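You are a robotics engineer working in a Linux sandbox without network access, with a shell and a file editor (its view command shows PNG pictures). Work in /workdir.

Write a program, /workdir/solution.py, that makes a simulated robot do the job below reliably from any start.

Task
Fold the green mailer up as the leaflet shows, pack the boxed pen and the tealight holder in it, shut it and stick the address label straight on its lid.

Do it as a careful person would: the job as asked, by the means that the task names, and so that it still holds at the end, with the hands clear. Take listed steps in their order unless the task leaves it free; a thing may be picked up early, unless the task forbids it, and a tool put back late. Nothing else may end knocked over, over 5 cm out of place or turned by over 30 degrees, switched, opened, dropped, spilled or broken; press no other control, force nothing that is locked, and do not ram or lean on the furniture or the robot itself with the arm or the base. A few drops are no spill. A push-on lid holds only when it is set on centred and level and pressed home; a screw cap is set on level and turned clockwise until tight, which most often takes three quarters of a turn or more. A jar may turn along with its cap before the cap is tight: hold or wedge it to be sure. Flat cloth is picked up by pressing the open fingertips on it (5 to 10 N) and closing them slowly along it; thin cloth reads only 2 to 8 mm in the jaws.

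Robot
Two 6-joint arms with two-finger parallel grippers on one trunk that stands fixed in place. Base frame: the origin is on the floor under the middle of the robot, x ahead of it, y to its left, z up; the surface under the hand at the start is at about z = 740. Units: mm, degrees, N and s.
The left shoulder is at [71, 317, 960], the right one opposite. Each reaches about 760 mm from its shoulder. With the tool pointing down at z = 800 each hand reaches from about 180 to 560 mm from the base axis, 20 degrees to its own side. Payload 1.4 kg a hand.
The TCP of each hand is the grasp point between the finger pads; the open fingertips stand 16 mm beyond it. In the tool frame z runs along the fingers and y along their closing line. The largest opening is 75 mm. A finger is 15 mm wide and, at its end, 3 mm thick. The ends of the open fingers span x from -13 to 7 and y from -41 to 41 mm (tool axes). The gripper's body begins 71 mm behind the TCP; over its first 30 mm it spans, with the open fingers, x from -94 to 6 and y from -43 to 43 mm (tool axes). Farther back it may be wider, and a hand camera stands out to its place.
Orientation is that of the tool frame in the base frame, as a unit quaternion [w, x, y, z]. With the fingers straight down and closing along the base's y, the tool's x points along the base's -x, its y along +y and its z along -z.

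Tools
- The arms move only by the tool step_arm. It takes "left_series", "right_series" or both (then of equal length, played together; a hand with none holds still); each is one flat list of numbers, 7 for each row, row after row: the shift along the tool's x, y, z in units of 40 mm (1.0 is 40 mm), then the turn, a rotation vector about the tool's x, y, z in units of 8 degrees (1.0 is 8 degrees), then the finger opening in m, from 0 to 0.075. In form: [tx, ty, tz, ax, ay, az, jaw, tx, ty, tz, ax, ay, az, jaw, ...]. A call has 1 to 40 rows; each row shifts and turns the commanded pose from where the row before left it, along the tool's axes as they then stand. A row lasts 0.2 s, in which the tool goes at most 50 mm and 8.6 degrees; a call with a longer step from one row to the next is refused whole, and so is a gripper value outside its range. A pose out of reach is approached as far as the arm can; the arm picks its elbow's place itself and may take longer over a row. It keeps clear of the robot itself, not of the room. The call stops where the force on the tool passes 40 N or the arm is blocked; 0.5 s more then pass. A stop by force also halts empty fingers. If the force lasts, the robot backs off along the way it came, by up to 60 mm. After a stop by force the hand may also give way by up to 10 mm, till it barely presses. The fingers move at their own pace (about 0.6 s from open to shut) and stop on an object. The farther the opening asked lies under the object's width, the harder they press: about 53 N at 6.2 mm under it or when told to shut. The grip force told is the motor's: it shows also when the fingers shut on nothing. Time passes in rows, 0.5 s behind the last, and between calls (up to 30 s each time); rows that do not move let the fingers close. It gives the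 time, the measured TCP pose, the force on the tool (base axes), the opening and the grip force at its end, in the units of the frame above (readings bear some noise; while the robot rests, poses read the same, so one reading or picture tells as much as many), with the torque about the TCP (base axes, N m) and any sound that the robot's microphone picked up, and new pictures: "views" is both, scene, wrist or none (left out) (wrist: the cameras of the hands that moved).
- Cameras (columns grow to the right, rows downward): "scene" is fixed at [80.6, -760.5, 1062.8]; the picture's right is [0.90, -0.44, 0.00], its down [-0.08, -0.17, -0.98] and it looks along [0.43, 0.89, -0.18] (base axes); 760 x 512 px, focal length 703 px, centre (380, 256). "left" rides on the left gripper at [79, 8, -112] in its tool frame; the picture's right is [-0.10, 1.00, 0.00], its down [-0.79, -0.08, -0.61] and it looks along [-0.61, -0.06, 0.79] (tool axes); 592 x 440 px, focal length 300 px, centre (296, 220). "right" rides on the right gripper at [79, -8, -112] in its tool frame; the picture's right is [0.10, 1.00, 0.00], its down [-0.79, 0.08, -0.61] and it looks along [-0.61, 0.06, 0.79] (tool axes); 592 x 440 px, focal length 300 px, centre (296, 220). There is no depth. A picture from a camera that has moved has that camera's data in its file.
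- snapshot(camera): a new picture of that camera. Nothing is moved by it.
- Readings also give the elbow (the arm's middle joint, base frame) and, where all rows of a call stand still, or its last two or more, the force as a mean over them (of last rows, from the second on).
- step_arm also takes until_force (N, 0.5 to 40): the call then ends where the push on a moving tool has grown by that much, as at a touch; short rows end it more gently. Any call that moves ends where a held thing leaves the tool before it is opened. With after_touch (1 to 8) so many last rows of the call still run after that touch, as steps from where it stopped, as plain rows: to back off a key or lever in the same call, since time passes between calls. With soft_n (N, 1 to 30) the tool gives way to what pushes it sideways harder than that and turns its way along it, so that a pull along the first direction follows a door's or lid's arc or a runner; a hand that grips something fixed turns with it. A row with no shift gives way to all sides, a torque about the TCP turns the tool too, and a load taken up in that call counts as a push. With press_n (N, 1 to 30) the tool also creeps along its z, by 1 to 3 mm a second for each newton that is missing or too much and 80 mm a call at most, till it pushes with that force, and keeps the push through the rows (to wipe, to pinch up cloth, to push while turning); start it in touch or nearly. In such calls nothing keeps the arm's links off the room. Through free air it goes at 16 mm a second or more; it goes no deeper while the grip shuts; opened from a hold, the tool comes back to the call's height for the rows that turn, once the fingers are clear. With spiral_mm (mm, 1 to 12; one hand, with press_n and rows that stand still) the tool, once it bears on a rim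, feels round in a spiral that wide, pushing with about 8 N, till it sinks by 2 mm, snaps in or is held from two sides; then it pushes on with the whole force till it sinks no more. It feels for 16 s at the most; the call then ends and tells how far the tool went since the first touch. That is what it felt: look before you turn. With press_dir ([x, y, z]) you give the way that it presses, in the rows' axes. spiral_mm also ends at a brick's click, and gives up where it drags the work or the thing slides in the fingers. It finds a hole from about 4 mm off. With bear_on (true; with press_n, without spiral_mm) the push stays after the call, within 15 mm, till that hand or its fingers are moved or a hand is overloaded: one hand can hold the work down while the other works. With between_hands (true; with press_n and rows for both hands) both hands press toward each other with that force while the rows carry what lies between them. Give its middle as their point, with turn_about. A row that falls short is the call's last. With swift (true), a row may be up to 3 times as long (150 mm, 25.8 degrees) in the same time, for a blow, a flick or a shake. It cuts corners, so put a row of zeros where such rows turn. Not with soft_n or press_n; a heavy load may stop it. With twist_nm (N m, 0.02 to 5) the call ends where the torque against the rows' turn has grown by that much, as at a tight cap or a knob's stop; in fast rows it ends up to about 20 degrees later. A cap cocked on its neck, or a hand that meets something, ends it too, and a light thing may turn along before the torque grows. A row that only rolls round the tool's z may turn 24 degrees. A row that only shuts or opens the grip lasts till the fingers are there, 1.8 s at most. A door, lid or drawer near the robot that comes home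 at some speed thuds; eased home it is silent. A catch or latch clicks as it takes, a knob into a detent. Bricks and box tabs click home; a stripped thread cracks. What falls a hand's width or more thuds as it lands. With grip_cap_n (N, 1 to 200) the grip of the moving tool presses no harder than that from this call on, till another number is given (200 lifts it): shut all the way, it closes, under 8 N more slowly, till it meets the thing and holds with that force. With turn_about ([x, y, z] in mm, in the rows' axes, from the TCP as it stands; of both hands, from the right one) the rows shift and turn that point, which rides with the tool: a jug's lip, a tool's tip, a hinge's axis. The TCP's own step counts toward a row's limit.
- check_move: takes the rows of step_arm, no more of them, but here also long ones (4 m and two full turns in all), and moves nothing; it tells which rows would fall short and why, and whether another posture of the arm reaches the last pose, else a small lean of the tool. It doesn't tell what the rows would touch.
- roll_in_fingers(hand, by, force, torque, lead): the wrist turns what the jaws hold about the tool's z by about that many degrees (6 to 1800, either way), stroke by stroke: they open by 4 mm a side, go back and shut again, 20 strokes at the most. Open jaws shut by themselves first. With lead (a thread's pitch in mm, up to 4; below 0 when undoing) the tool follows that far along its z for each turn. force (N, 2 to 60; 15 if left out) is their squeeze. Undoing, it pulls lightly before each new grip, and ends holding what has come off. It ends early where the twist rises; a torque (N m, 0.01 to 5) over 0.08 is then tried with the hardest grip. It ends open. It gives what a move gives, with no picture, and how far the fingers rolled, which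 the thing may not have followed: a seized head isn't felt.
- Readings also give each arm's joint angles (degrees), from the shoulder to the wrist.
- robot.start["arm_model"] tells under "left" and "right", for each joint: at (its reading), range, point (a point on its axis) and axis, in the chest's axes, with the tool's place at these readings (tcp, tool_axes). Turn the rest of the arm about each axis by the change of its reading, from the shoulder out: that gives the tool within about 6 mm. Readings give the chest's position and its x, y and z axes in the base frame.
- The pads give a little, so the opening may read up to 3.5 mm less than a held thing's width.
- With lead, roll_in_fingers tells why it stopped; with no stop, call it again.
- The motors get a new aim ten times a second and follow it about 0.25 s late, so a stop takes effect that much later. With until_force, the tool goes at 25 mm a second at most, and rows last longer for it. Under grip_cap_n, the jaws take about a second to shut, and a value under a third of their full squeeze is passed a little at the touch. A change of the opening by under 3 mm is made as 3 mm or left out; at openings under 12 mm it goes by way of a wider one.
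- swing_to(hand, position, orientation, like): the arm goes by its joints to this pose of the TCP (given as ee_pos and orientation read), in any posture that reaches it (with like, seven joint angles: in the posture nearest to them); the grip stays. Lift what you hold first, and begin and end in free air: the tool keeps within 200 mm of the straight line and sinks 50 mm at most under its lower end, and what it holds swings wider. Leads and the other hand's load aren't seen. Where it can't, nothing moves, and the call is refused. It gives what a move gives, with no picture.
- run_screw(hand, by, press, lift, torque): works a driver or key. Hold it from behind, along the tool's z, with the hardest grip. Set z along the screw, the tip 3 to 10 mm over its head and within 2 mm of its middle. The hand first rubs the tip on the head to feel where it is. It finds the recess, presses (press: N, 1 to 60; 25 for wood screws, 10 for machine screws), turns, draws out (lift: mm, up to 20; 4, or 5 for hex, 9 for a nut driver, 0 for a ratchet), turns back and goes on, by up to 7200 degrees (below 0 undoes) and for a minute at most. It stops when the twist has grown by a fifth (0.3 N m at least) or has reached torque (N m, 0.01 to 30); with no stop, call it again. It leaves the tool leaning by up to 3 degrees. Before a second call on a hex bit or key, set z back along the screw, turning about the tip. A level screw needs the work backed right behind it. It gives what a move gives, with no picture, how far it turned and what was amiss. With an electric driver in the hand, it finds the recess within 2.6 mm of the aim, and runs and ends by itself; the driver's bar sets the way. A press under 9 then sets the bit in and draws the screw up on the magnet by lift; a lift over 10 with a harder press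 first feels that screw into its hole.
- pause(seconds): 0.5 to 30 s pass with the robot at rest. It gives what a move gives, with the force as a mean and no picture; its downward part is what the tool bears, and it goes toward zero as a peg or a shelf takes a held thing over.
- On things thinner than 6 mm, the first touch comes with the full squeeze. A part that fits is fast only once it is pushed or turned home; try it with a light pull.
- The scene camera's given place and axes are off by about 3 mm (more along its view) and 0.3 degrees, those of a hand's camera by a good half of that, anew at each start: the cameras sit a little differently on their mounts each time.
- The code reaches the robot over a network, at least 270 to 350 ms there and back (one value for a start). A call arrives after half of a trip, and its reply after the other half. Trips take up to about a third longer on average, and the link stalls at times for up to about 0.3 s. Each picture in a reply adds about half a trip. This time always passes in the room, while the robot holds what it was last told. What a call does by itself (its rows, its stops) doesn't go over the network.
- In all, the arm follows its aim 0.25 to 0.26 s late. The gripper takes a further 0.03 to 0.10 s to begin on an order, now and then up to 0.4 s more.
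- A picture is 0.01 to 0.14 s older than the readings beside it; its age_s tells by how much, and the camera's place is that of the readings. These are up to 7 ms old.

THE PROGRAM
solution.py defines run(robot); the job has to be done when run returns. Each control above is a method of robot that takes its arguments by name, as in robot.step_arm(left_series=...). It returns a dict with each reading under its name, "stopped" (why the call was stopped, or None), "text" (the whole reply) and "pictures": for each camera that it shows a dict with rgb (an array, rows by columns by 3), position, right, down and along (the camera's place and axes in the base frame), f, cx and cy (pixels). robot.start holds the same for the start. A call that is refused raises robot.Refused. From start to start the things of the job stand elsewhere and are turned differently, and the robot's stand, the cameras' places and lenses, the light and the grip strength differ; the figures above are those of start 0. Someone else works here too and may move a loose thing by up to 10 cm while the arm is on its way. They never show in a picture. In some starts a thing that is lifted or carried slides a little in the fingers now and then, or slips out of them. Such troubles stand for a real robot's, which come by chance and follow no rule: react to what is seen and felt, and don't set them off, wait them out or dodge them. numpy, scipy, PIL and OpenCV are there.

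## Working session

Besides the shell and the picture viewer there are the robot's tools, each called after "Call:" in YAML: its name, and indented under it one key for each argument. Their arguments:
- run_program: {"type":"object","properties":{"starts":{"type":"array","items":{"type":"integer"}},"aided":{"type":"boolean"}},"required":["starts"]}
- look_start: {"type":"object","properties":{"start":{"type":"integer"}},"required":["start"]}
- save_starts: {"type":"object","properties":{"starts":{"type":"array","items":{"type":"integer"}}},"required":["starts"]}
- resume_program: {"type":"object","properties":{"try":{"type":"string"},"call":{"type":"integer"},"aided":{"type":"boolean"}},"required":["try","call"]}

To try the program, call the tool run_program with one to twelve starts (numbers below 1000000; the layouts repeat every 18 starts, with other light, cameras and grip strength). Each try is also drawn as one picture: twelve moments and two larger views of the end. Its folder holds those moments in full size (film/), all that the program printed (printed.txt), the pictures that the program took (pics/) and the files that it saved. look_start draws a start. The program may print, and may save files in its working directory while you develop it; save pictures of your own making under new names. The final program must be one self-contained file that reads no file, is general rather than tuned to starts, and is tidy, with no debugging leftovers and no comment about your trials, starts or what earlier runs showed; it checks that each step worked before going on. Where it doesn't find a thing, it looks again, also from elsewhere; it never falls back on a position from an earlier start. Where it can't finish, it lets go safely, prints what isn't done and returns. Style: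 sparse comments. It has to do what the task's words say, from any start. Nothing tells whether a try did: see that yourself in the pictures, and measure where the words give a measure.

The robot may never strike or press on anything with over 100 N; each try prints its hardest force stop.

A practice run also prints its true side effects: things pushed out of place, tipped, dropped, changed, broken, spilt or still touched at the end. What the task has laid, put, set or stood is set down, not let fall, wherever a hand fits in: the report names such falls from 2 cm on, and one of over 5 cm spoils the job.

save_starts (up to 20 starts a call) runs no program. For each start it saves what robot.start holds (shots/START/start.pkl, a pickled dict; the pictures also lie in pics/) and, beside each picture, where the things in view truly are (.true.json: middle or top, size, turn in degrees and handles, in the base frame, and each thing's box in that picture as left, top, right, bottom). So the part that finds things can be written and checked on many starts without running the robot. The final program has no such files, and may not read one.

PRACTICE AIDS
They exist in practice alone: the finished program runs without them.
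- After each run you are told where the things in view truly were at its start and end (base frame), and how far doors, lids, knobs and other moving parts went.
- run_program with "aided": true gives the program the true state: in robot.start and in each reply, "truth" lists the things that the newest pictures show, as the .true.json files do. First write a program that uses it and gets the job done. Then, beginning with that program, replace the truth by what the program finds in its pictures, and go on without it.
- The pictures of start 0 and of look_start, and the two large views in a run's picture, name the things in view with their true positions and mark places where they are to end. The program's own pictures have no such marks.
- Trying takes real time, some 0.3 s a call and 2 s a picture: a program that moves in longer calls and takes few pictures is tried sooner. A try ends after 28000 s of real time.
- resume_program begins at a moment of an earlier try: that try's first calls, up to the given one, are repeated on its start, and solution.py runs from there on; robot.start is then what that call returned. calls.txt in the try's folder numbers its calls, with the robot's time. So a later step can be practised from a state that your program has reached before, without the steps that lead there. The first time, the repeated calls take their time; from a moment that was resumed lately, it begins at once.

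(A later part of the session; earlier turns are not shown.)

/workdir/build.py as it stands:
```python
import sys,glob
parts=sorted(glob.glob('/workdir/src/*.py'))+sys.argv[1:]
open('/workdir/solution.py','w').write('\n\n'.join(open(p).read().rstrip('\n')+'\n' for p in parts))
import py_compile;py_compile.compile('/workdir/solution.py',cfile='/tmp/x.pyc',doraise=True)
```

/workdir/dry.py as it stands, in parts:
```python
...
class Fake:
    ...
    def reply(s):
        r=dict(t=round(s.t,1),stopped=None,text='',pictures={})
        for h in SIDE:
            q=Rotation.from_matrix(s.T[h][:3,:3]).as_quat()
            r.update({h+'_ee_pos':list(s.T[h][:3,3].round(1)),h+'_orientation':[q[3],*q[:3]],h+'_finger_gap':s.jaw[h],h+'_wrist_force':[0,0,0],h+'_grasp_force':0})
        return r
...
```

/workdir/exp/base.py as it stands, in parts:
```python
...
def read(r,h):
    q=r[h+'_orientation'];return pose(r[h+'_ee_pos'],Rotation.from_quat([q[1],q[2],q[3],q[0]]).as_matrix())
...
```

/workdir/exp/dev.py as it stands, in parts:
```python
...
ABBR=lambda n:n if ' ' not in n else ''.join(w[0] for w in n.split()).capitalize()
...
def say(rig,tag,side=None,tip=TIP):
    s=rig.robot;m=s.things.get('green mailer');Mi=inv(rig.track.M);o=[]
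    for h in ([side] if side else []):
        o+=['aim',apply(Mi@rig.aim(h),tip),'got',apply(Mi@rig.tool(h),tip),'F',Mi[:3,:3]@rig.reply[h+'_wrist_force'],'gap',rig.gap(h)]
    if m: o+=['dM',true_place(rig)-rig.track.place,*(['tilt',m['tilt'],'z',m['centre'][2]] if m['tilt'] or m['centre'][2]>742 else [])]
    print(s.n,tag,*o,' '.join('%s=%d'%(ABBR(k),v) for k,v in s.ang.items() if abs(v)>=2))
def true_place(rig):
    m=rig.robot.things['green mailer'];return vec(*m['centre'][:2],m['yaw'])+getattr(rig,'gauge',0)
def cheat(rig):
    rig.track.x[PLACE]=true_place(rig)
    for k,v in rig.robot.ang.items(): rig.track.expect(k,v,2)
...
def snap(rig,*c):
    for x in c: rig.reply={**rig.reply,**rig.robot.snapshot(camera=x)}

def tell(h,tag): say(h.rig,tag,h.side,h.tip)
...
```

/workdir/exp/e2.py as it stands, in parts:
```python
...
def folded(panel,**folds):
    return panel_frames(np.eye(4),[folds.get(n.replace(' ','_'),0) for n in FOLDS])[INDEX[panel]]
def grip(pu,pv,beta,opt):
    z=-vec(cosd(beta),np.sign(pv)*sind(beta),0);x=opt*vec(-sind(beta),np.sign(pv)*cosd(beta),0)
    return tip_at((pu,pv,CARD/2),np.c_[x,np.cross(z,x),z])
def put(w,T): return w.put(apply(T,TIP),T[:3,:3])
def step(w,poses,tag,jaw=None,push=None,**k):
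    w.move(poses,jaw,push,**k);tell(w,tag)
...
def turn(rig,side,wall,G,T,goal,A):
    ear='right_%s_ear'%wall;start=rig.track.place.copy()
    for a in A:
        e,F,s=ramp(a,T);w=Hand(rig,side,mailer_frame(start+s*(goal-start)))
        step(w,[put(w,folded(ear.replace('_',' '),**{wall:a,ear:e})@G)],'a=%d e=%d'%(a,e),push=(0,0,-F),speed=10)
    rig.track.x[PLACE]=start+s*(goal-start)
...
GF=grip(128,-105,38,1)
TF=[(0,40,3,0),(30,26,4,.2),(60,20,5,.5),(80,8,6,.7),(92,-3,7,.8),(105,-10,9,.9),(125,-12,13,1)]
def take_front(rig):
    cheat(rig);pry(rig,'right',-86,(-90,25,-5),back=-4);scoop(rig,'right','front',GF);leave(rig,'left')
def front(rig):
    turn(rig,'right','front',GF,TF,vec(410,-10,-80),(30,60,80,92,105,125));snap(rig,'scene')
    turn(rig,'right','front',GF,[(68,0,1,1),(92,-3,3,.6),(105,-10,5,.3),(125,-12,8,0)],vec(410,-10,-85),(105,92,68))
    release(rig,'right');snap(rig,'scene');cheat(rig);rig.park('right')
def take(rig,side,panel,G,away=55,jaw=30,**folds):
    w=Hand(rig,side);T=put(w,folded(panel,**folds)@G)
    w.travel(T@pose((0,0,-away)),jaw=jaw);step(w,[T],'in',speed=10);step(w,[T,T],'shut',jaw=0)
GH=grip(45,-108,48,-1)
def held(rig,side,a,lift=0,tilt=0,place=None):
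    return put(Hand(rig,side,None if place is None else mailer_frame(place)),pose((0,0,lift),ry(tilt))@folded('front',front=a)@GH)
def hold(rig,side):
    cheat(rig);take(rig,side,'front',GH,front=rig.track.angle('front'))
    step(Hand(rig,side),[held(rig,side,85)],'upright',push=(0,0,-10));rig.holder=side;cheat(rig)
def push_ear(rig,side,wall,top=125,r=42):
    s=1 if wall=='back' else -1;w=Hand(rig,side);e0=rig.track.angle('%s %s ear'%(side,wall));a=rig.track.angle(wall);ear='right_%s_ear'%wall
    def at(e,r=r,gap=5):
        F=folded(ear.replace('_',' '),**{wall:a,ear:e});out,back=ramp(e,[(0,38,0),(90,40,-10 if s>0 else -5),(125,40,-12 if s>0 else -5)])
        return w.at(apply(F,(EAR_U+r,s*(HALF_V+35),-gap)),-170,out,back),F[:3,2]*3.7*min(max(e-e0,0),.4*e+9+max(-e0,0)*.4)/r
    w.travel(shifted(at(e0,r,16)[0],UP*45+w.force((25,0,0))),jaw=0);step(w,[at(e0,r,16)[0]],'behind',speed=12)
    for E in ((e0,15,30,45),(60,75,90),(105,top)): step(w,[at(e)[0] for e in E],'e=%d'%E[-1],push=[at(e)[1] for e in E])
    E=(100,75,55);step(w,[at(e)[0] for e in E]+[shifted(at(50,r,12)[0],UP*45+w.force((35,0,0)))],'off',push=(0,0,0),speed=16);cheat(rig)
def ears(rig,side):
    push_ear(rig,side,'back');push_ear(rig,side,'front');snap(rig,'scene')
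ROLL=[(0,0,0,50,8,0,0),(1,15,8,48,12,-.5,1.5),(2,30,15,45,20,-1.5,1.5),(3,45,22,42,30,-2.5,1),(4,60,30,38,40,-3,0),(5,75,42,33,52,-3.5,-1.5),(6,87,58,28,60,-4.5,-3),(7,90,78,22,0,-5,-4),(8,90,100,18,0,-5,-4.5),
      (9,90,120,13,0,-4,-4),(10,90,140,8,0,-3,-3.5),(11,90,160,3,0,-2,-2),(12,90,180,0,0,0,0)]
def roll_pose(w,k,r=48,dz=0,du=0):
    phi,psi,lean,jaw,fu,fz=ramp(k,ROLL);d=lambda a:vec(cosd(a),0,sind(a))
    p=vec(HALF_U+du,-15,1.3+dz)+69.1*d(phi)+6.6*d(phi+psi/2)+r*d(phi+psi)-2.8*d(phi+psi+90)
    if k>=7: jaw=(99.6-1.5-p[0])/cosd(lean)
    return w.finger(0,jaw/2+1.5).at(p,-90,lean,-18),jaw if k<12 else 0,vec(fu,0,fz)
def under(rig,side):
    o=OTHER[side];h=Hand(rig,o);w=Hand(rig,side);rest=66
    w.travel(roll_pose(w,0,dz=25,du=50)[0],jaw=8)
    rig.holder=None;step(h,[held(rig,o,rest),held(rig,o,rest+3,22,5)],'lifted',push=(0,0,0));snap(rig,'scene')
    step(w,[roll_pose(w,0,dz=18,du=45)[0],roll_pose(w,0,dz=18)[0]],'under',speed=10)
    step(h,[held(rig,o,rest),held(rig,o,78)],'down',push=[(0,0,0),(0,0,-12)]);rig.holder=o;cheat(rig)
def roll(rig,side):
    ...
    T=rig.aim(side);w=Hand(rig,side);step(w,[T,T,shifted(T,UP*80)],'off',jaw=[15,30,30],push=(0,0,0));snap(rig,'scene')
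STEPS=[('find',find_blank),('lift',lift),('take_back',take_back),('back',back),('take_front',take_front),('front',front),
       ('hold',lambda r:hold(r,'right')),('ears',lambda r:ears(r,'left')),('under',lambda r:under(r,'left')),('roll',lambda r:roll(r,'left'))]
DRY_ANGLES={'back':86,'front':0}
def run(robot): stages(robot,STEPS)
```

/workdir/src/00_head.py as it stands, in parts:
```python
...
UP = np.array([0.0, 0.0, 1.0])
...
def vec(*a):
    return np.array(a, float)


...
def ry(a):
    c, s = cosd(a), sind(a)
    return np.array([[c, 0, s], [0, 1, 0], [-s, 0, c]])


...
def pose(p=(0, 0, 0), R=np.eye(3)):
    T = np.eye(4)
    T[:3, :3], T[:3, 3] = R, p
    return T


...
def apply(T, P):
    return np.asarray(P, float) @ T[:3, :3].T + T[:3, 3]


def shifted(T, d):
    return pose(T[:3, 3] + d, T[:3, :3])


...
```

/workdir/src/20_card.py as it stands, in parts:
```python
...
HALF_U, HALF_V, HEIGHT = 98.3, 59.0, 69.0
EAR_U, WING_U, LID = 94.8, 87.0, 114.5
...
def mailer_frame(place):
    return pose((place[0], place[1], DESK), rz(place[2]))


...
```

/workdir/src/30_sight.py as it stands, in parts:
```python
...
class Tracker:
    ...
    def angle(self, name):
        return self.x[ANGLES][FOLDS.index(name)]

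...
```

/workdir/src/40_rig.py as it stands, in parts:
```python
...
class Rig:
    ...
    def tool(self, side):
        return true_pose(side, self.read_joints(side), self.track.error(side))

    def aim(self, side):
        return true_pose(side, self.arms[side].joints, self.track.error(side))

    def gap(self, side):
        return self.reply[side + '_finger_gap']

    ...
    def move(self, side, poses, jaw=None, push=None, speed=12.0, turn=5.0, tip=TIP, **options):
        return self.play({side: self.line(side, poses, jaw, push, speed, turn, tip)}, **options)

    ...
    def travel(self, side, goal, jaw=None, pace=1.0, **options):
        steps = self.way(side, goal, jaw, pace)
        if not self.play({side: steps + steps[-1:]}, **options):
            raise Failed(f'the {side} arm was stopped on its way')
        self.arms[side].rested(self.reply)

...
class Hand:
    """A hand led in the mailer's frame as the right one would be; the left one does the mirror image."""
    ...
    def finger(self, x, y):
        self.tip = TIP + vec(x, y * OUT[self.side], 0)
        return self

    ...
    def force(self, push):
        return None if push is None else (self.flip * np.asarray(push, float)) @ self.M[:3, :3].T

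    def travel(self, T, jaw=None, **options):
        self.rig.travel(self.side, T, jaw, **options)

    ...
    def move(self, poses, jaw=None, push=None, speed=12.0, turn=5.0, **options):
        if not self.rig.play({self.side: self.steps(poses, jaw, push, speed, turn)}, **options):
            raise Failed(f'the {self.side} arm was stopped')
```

```bash
cd /workdir
python3 - <<'E'
s=open('exp/e2.py').read()
i=s.index('def front(rig)');j=s.index('def take(');k=s.index('GH=');l=s.index('def push_ear');m=s.index('def ears(')
s=s[:i]+'''def front(rig):
    turn(rig,'right','front',GF,TF,vec(410,-10,-80),(60,92,130));cheat(rig)
def flatten(rig):
    cheat(rig);w=Hand(rig,'left');a0=rig.track.angle('front')
    at=lambda a,gap=3:w.at(apply(folded('front',front=a),(30,-HALF_V-57,1.3-gap)),-90,20,-15)
    w.travel(at(a0,35),jaw=0);step(w,[at(a0,8),at(a0),at(a0+3)],'on',push=[(0,0,0),(0,1,-4),(0,3,-13)],speed=8)
    T=rig.aim('right');rig.move('right',[T,T,T@pose((0,0,-70))],jaw=[15,35,35],push=(0,0,0));tell(w,'let go')
    for a,F in ((145,(0,3,-16)),(160,(0,2,-19)),(170,(0,1,-22)),(176,(0,0,-25))): step(w,[at(a)],'a=%d'%a,push=F,speed=8)
    snap(rig,'scene')
    step(w,[at(160),at(140),at(120),at(104),shifted(at(95,20),UP*40)],'off',push=[(0,1,-12),(0,2,-8),(0,2,-3),(0,0,0),(0,0,0)]);cheat(rig)
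'''+s[j:k]+'''GH=grip(86,100,41,1)
def held(rig,side,a,lift=0,tilt=0,place=None):
    return put(Hand(rig,side,None if place is None else mailer_frame(place)),pose((0,0,lift),ry(tilt))@folded('back',back=a)@GH)
def hold(rig,side):
    cheat(rig);rig.rest=rig.track.angle('back');take(rig,side,'back',GH,jaw=40,back=rig.rest)
    step(Hand(rig,side),[held(rig,side,85)],'upright',push=(0,0,-10));rig.holder=side;cheat(rig)
def hem_ear(rig,side,r=42):
    w=Hand(rig,side);e0=rig.track.angle(side+' front ear');a=rig.track.angle('front')
    def at(e,gap=3,a=90):
        F=folded('right front ear',front=a,right_front_ear=e);p=apply(F,(EAR_U+r,-HALF_V-30,1.3-gap-1.3))
        jaw=np.clip(p[1]+HALF_V+3+(8 if e<120 else 0),8 if e<170 else 0,75)
        return w.finger(0,-jaw/2-1.5).at(p,-180,35,0),jaw,F[:3,2]*3.7*min(max(e-e0,0),.4*e+9)/r*vec(1,e<110,1)*.7
    w.travel(shifted(at(e0,16,a)[0],UP*50+w.force((25,0,0))),jaw=8);step(w,[at(e0,16,a)[0]],'behind',speed=12)
    for E in ((e0,15,30,45),(60,75,90),(105,120),(135,150),(165,172,172)):
        P,J,F=zip(*[at(e) for e in E]);step(w,P,'e=%d'%E[-1],jaw=J,push=F)
    snap(rig,'scene')
    P,J,F=zip(*[at(e) for e in (160,140,120,100)]);step(w,list(P)+[shifted(at(90,10)[0],UP*50+w.force((35,0,0)))],'off',jaw=list(J)+[J[-1]],push=(0,0,0),speed=16);cheat(rig)
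'''+s[l:m]+'''def ears(rig,side):
    push_ear(rig,side,'back');hem_ear(rig,side);snap(rig,'scene')
'''+s[s.index('ROLL='):]
i=s.index('ROLL=');j=s.index('def roll_pose')
s=s[:i]+'''ROLL=[(0,0,0,50,8,0,0),(1,15,8,48,12,-.3,1),(2,30,15,45,20,-1,1),(3,45,18,42,30,-1.5,.5),(4,60,22,38,40,-2,0),(5,75,32,33,52,-2.3,-.7),(6,86,52,28,60,-3.3,-2.5),(7,90,78,22,0,-4,-4),(8,90,100,18,0,-4,-5.5),
      (9,90,120,13,0,-3,-5.5),(10,90,140,8,0,-2,-4.5),(11,90,160,3,0,-1,-3),(12,90,180,0,0,0,0)]
'''+s[j:]
s=s.replace("w=Hand(rig,side);rest=66","w=Hand(rig,side);rest=rig.rest").replace("held(rig,o,rest+3,22,5)","held(rig,o,rest,15,6)").replace("[held(rig,o,rest),held(rig,o,78)]","[held(rig,o,rest),held(rig,o,82)]")
s=s.replace("('front',front),","('front',front),('flatten',flatten),").replace("(125,-12,13,1)]","(130,-12,13,1)]")
s=s.replace("DRY_ANGLES={'back':86,'front':0}","DRY_ANGLES=eval(os.environ.get('A','{}'))")
open('exp/e2.py','w').write(s)
d=open('exp/dev.py').read()
d=d.replace("""' '.join('%s=%d'%(ABBR(k),v) for k,v in s.ang.items() if abs(v)>=2))
def true_place""","""changed(s))
def changed(s):
    old=s.__dict__.setdefault('shown',{});o=' '.join('%s=%d'%(ABBR(k),v) for k,v in s.ang.items() if abs(v-old.get(k,0))>=1.5)
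    old.update({k:v for k,v in s.ang.items() if abs(v-old.get(k,0))>=1.5});return o
def ints(v): return ','.join('%d'%round(x) for x in v)
def true_place""")
d=d.replace("o+=['aim',apply(Mi@rig.aim(h),tip),'got',apply(Mi@rig.tool(h),tip),'F',Mi[:3,:3]@rig.reply[h+'_wrist_force'],'gap',rig.gap(h)]","o+=['err',ints(apply(Mi@rig.tool(h),tip)-apply(Mi@rig.aim(h),tip)),'F',ints(Mi[:3,:3]@rig.reply[h+'_wrist_force']),'gap %.0f'%rig.gap(h)]")
d=d.replace("o+=['dM',true_place(rig)-rig.track.place,*(['tilt',m['tilt'],'z',m['centre'][2]] if m['tilt'] or m['centre'][2]>742 else [])]","o+=['dM',ints(true_place(rig)-rig.track.place),*(['tilt',m['tilt']] if m['tilt'] else [])]")
open('exp/dev.py','w').write(d)
E
python3 build.py exp/dev.py exp/e2.py; A="{'back':73,'front':128}" python3 dry.py flatten 410,-10,-83 | cut -c1-200;A="{'back':73,'front':92}" python3 dry.py hold 410,-10,-83
```

```text
(410, -10, -83) flatten 11 (18s); hold 2 (11s); ears FAILED the left arm does not reach there @step:1072
(410, -10, -83) hold 2 (12s); ears FAILED the left arm does not reach there @step:1072
```

```bash
cd /workdir && ls && wc -l src/* exp/*
```

```text
build.py
dry.py
exp
mont.py
pics
runs
sheet.py
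shots
solution.py
src
start0
tmp
  103 src/00_head.py
  114 src/10_kin.py
   97 src/20_card.py
  271 src/30_sight.py
  240 src/40_rig.py
   58 src/45_fold.py
   38 src/50_job.py
   40 exp/base.py
   42 exp/collect.py
   83 exp/dev.py
   26 exp/e1.py
  147 exp/e2.py
   37 exp/e3.py
 1296 total
```

```bash
cd /workdir && cat src/00_head.py src/10_kin.py src/20_card.py
```

```text
"""Folds the green mailer, packs the pen and the tealight holder, shuts it and labels it."""
import re

import cv2
import numpy as np
from scipy.optimize import least_squares
from scipy.sparse.csgraph import dijkstra
from scipy.spatial.distance import cdist
from scipy.spatial.transform import Rotation

DESK = 740.0
UP = np.array([0.0, 0.0, 1.0])


class Failed(Exception):
    pass


def vec(*a):
    return np.array(a, float)


def unit(v):
    return v / np.linalg.norm(v)


def wrap(a):
    return (a + 180.0) % 360.0 - 180.0


def cosd(a):
    return np.cos(np.radians(a))


def sind(a):
    return np.sin(np.radians(a))


def atan2d(y, x):
    return np.degrees(np.arctan2(y, x))


def rx(a):
    c, s = cosd(a), sind(a)
    return np.array([[1, 0, 0], [0, c, -s], [0, s, c]])


def ry(a):
    c, s = cosd(a), sind(a)
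    return np.array([[c, 0, s], [0, 1, 0], [-s, 0, c]])


def rz(a):
    c, s = cosd(a), sind(a)
    return np.array([[c, -s, 0], [s, c, 0], [0, 0, 1]])


def rot(v):
    return cv2.Rodrigues(np.radians(np.asarray(v, float)))[0]


def rotvec(R):
    w = vec(R[2, 1] - R[1, 2], R[0, 2] - R[2, 0], R[1, 0] - R[0, 1]) / 2
    s, c = np.linalg.norm(w), (np.trace(R) - 1) / 2
    if c < -0.9:
        return np.degrees(Rotation.from_matrix(R).as_rotvec())
    return w * atan2d(s, c) / max(s, 1e-12)


def pose(p=(0, 0, 0), R=np.eye(3)):
    T = np.eye(4)
    T[:3, :3], T[:3, 3] = R, p
    return T


def inv(T):
    return pose(-T[:3, :3].T @ T[:3, 3], T[:3, :3].T)


def apply(T, P):
    return np.asarray(P, float) @ T[:3, :3].T + T[:3, 3]


def shifted(T, d):
    return pose(T[:3, 3] + d, T[:3, :3])


def blend(A, B, s):
    turn = rot(s * rotvec(A[:3, :3].T @ B[:3, :3]))
    return pose(A[:3, 3] + s * (B[:3, 3] - A[:3, 3]), A[:3, :3] @ turn)


def apart(A, B):
    return np.linalg.norm(A[:3, 3] - B[:3, 3]), np.linalg.norm(rotvec(A[:3, :3].T @ B[:3, :3]))


def turn_about(point, turn):
    R = rot(turn)
    return pose(point - R @ np.asarray(point, float), R)


def grid(*axes):
    return np.stack(np.meshgrid(*axes, indexing='ij'), -1).reshape(-1, len(axes)).astype(float)
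# ---------------------------------------------------------------- arm geometry

DOWN = np.diag([-1.0, 1.0, -1.0])
SIDE = {'left': 1, 'right': -1}
SHOULDER_Z = 960.0
UPPER, FORE, FORE_BEND = 264.0, np.hypot(245.0, 60.0), atan2d(60.0, 245.0)
WRIST_TO_TCP = vec(44.0, 0.0, 166.3)
LIMITS = np.array([[-140, 140], [-88, 118], [14, 175], [-88, 88], [-88, 88], [-118, 118]], float)


def arm_base(side):
    return vec(60.0, 300.0 * SIDE[side], SHOULDER_Z)


def chain(side, q):
    """Tool pose, and a point and the axis of each joint."""
    R0 = rz(q[0])
    p0 = arm_base(side)
    p1 = p0 + R0 @ vec(20, 0, 0)
    p2 = p1 + R0 @ ry(q[1]) @ vec(0, 0, UPPER)
    p3 = p2 + R0 @ ry(q[1] + q[2] - 90) @ vec(245, 0, 60)
    R3 = R0 @ ry(q[1] + q[2] + q[3] - 180)
    p4 = p3 + R3 @ vec(0, 0, -74)
    R4 = R3 @ rx(q[4])
    R = R4 @ rz(q[5]) @ DOWN
    axes = np.array([UP, R0[:, 1], R0[:, 1], R0[:, 1], R3[:, 0], R4[:, 2]])
    return pose(p4 + R @ WRIST_TO_TCP, R), np.array([p0, p1, p2, p3, p4, p4]), axes


def solve_arm(side, T):
    """Joint angles for tool poses, and the least margin (degrees or half millimetres) to any limit."""
    x, y, z = np.moveaxis(T[..., :3, 3] - T[..., :3, :3] @ WRIST_TO_TCP - arm_base(side), -1, 0)
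    yaw, M = atan2d(y, x), np.moveaxis(T[..., :3, :3] @ DOWN, (-2, -1), (0, 1))
    ahead, beside = cosd(yaw) * M[0] + sind(yaw) * M[1], cosd(yaw) * M[1] - sind(yaw) * M[0]
    pitch, spin = atan2d(ahead[2], M[2, 2]), atan2d(beside[0], beside[1])
    roll = -np.degrees(np.arcsin(np.clip(beside[2], -1, 1)))
    r, h = np.hypot(x, y) - 20 + 74 * sind(pitch), z + 74 * cosd(pitch)
    d = np.hypot(r, h)
    bend = np.degrees(np.arccos(np.clip((d * d - UPPER ** 2 - FORE ** 2) / (2 * UPPER * FORE), -1, 1)))
    shoulder = atan2d(r, h) - atan2d(FORE * sind(bend), UPPER + FORE * cosd(bend))
    elbow = bend + FORE_BEND
    q = np.stack([yaw, shoulder, elbow, pitch + 180 - shoulder - elbow, roll, spin], -1)
    slack = np.minimum(q - LIMITS[:, 0], LIMITS[:, 1] - q)
    slack[..., 2] = np.minimum(LIMITS[2, 1] - elbow, (UPPER + FORE - d) / 2)
    return q, slack.min(-1)


# Errors of the readings: joint offsets, give under gravity, tool offset, base offset.
ERROR_SPREAD = vec(2, 2, 2, 3, 2, 2, .001, .1, .15, .5, .6, .1, 4, 4, 4, .5, .5, .5, 9, 9, 6, .7, .7, .7)


def true_pose(side, q, error):
    T, points, axes = chain(side, q)
    masses = ((1, (points[1] + points[2]) / 2, 1.3), (2, (points[2] + points[3]) / 2, 1.0),
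              (3, (points[3] + points[4]) / 2, 0.45), (4, points[4], 0.4), (5, apply(T, (-40, 0, -90)), 0.7))
    torque = np.zeros(6)
    for last, centre, mass in masses:
        lever = centre - points[:last + 1]
        torque[:last + 1] += (axes[:last + 1, 1] * lever[:, 0] - axes[:last + 1, 0] * lever[:, 1]) * mass * 0.00981
    base = pose(arm_base(side))
    mount = base @ pose(error[18:21], rot(error[21:24])) @ inv(base)
    return mount @ chain(side, q + error[:6] + error[6:12] * torque)[0] @ pose(error[12:15], rot(error[15:18]))


def joints_for(side, T, error):
    """The joint readings at which the tool is truly at T, and their margin."""
    aim = T
    for _ in range(3):
        aim = aim @ inv(true_pose(side, solve_arm(side, aim)[0], error)) @ T
    return solve_arm(side, aim)


def read_pose(reply, side):
    w, x, y, z = reply[side + '_orientation']
    return pose(reply[side + '_ee_pos'], Rotation.from_quat([x, y, z, w]).as_matrix())


# ---------------------------------------------------------------- shape of a hand

TIP = vec(0.0, 0.0, 16.5)
# Cuts through a finger: z, its two ends in x, its thickness.
FINGER = np.array([[16, -6, 6, 3], [0, -19, 6, 5], [-13, -31, 6, 7.5], [-35, -55, 6, 17], [-52, -88, 6, 23],
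                   [-68, -94, 6, 23]], float)


def finger_points(jaw, sign):
    points = []
    for z in np.arange(16, -70, -7.0):
        back, front, thick = (np.interp(-z, -FINGER[:, 0], FINGER[:, k]) for k in (1, 2, 3))
        for x in np.linspace(back, front, 2 + int((front - back) / 14)):
            points += [(x, sign * jaw / 2, z), (x, sign * (jaw / 2 + thick), z)]
    return np.array(points)


def rod(a, b, radius):
    return np.c_[np.linspace(a, b, 2 + int(np.linalg.norm(np.subtract(a, b)) / radius * 1.5)),
                 np.full(2 + int(np.linalg.norm(np.subtract(a, b)) / radius * 1.5), radius)]


def hand_parts(jaw):
    """Fingers, body, wrist, boom and camera as rows of balls (x, y, z, radius) in the tool frame."""
    fingers = [finger_points(jaw, sign) for sign in (1, -1)]
    body = grid(np.linspace(-84, -4, 6), np.linspace(-38, 38, 6), [-81, -92])
    return [np.c_[f, np.zeros(len(f))] for f in fingers] + [
        np.c_[body, np.full(len(body), 11.0)], rod((-44, 0, -115), (-44, 0, -175), 34),
        rod((-10, 0, -112), (80, 0, -118), 13), rod((86, -8, -122), (86, 8, -122), 19)]


def arm_parts(side, q, T, jaw):
    """The same in the base frame, and the links."""
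    plain, points, _ = chain(side, q)
    wrist, bend = apply(T @ inv(plain), points[[4, 3]])
    parts = [np.c_[apply(T, p[:, :3]), p[:, 3]] for p in hand_parts(jaw)]
    return parts + [rod(wrist, bend, 42), rod(bend, points[2], 42), rod(points[2], points[1], 48)]
# ---------------------------------------------------------------- the blank
# Mailer frame: u to the right, v to the lid, z up from the desk, origin in the middle of the base.

CARD = 2.6
OUT = {'right': 1, 'left': -1}
OTHER = {'right': 'left', 'left': 'right'}
HALF_U, HALF_V, HEIGHT = 98.3, 59.0, 69.0
EAR_U, WING_U, LID = 94.8, 87.0, 114.5


class Panel:
    """A convex piece of card; the outline's last side is the crease to its parent."""

    def __init__(self, name, parent, outline, cut):
        self.name, self.parent = name, parent
        self.corners = np.c_[np.array(outline, float), np.full(len(outline), CARD / 2)]
        self.middle = self.corners.mean(0)
        sides = np.roll(self.corners, -1, 0) - self.corners
        normals = np.cross(sides, UP) / np.linalg.norm(sides, axis=1)[:, None]
        self.normals = normals * np.sign(((self.corners - self.middle) * normals).sum(1))[:, None]
        self.offsets = (self.normals * self.corners).sum(1)
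        self.pivot, self.axis = self.corners[0], np.cross(UP, self.normals[-1])
        rim = []
        for k, side in enumerate(sides):
            length = np.linalg.norm(side)
            count = max(1, int(length / 5))
            rim += [np.r_[self.corners[k] + side * t, self.normals[k], cut[k] == 'c']
                    for t in (np.arange(count) + 0.5) / count if length > 8 and cut[k] != '-']
        self.rim = np.array(rim)

    def outside(self, P):
        return (P @ self.normals.T - self.offsets).max(-1)


def make_panels():
    def both(half):
        return half + [(-u, v) for u, v in half[::-1]]

    # Sides are c: cut, f: fold, -: of no use to the eye.
    panels = [Panel('base', None, both([(HALF_U, -HALF_V), (HALF_U, HALF_V)]), 'ffff'),
              Panel('front', 'base', both([(EAR_U, -HALF_V), (EAR_U, -128.3), (12, -128.3)]), 'fc-cff'),
              Panel('back', 'base', both([(EAR_U, HALF_V), (EAR_U, 128)]), 'ffff'),
              Panel('lid', 'back', both([(WING_U, 128), (WING_U, 242.5)]), 'ffff'),
              Panel('tuck', 'lid', both([(82, 242.5), (82, 286), (79.4, 296), (72, 303.2), (62, 305.8)]), 'cccccccccf')]
    ear = [(EAR_U, 64), (149.7, 64), (149.7, 111), (124.6, 124.7), (EAR_U, 126)]
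    wing = [(WING_U, 130), (92, 131), (110, 138), (131, 157), (146.5, 180), (146.5, 216), (WING_U, 236.7)]
    for side, s in OUT.items():
        def strip(near, near_v, far, far_v):
            return [(s * near, -near_v), (s * far, -far_v), (s * far, far_v), (s * near, near_v)]

        panels += [Panel(side + ' front ear', 'front', [(s * u, -v) for u, v in ear], 'ccccf'),
                   Panel(side + ' back ear', 'back', [(s * u, v) for u, v in ear], 'ccccf'),
                   Panel(side + ' outer', 'base', strip(HALF_U, 60.6, 167.4, 60.6), 'cfcf'),
                   Panel(side + ' top', side + ' outer', strip(167.4, 56.6, 174, 56.6), '-f-f'),
                   Panel(side + ' inner', side + ' top', strip(174, 56.4, 241.3, 53.4), 'cccf'),
                   Panel(side + ' wing', 'lid', [(s * u, v) for u, v in wing], '-cccccf')]
    return panels


PANELS = make_panels()
INDEX = {p.name: k for k, p in enumerate(PANELS)}
FOLDS = [p.name for p in PANELS[1:]]
CARRIES = np.eye(len(PANELS))
for _k, _panel in enumerate(PANELS[1:], 1):
    CARRIES[_k] += CARRIES[INDEX[_panel.parent]]


def mailer_frame(place):
    return pose((place[0], place[1], DESK), rz(place[2]))


def panel_frames(M, angles):
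    frames = [M]
    for panel, angle in zip(PANELS[1:], angles):
        frames.append(frames[INDEX[panel.parent]] @ turn_about(panel.pivot, panel.axis * angle))
    return frames


def card_distance(frames, balls):
    """Distance of each ball from each panel."""
    rows = []
    for panel, T in zip(PANELS, frames):
        P = apply(inv(T), balls[:, :3])
        rows.append(np.hypot(np.maximum(panel.outside(P), 0), P[:, 2] - CARD / 2) - CARD / 2 - balls[:, 3])
    return np.array(rows)


def card_hit(frames, eye, P):
    """For rays from the eye through the points P: how far along (1 is at P) they first meet card."""
    first = np.full(len(P), np.inf)
    for panel, T in zip(PANELS, frames):
        e, Q = apply(inv(T), eye), apply(inv(T), P)
        face = CARD if e[2] > CARD / 2 else 0.0
        t = (face - e[2]) / np.where(np.abs(Q[:, 2] - e[2]) < 1e-6, 1e-6, Q[:, 2] - e[2])
        hit = (t > 0) & (panel.outside(e + (Q - e) * t[:, None]) < 0)
        first[hit] = np.minimum(first[hit], t[hit])
    return first
```

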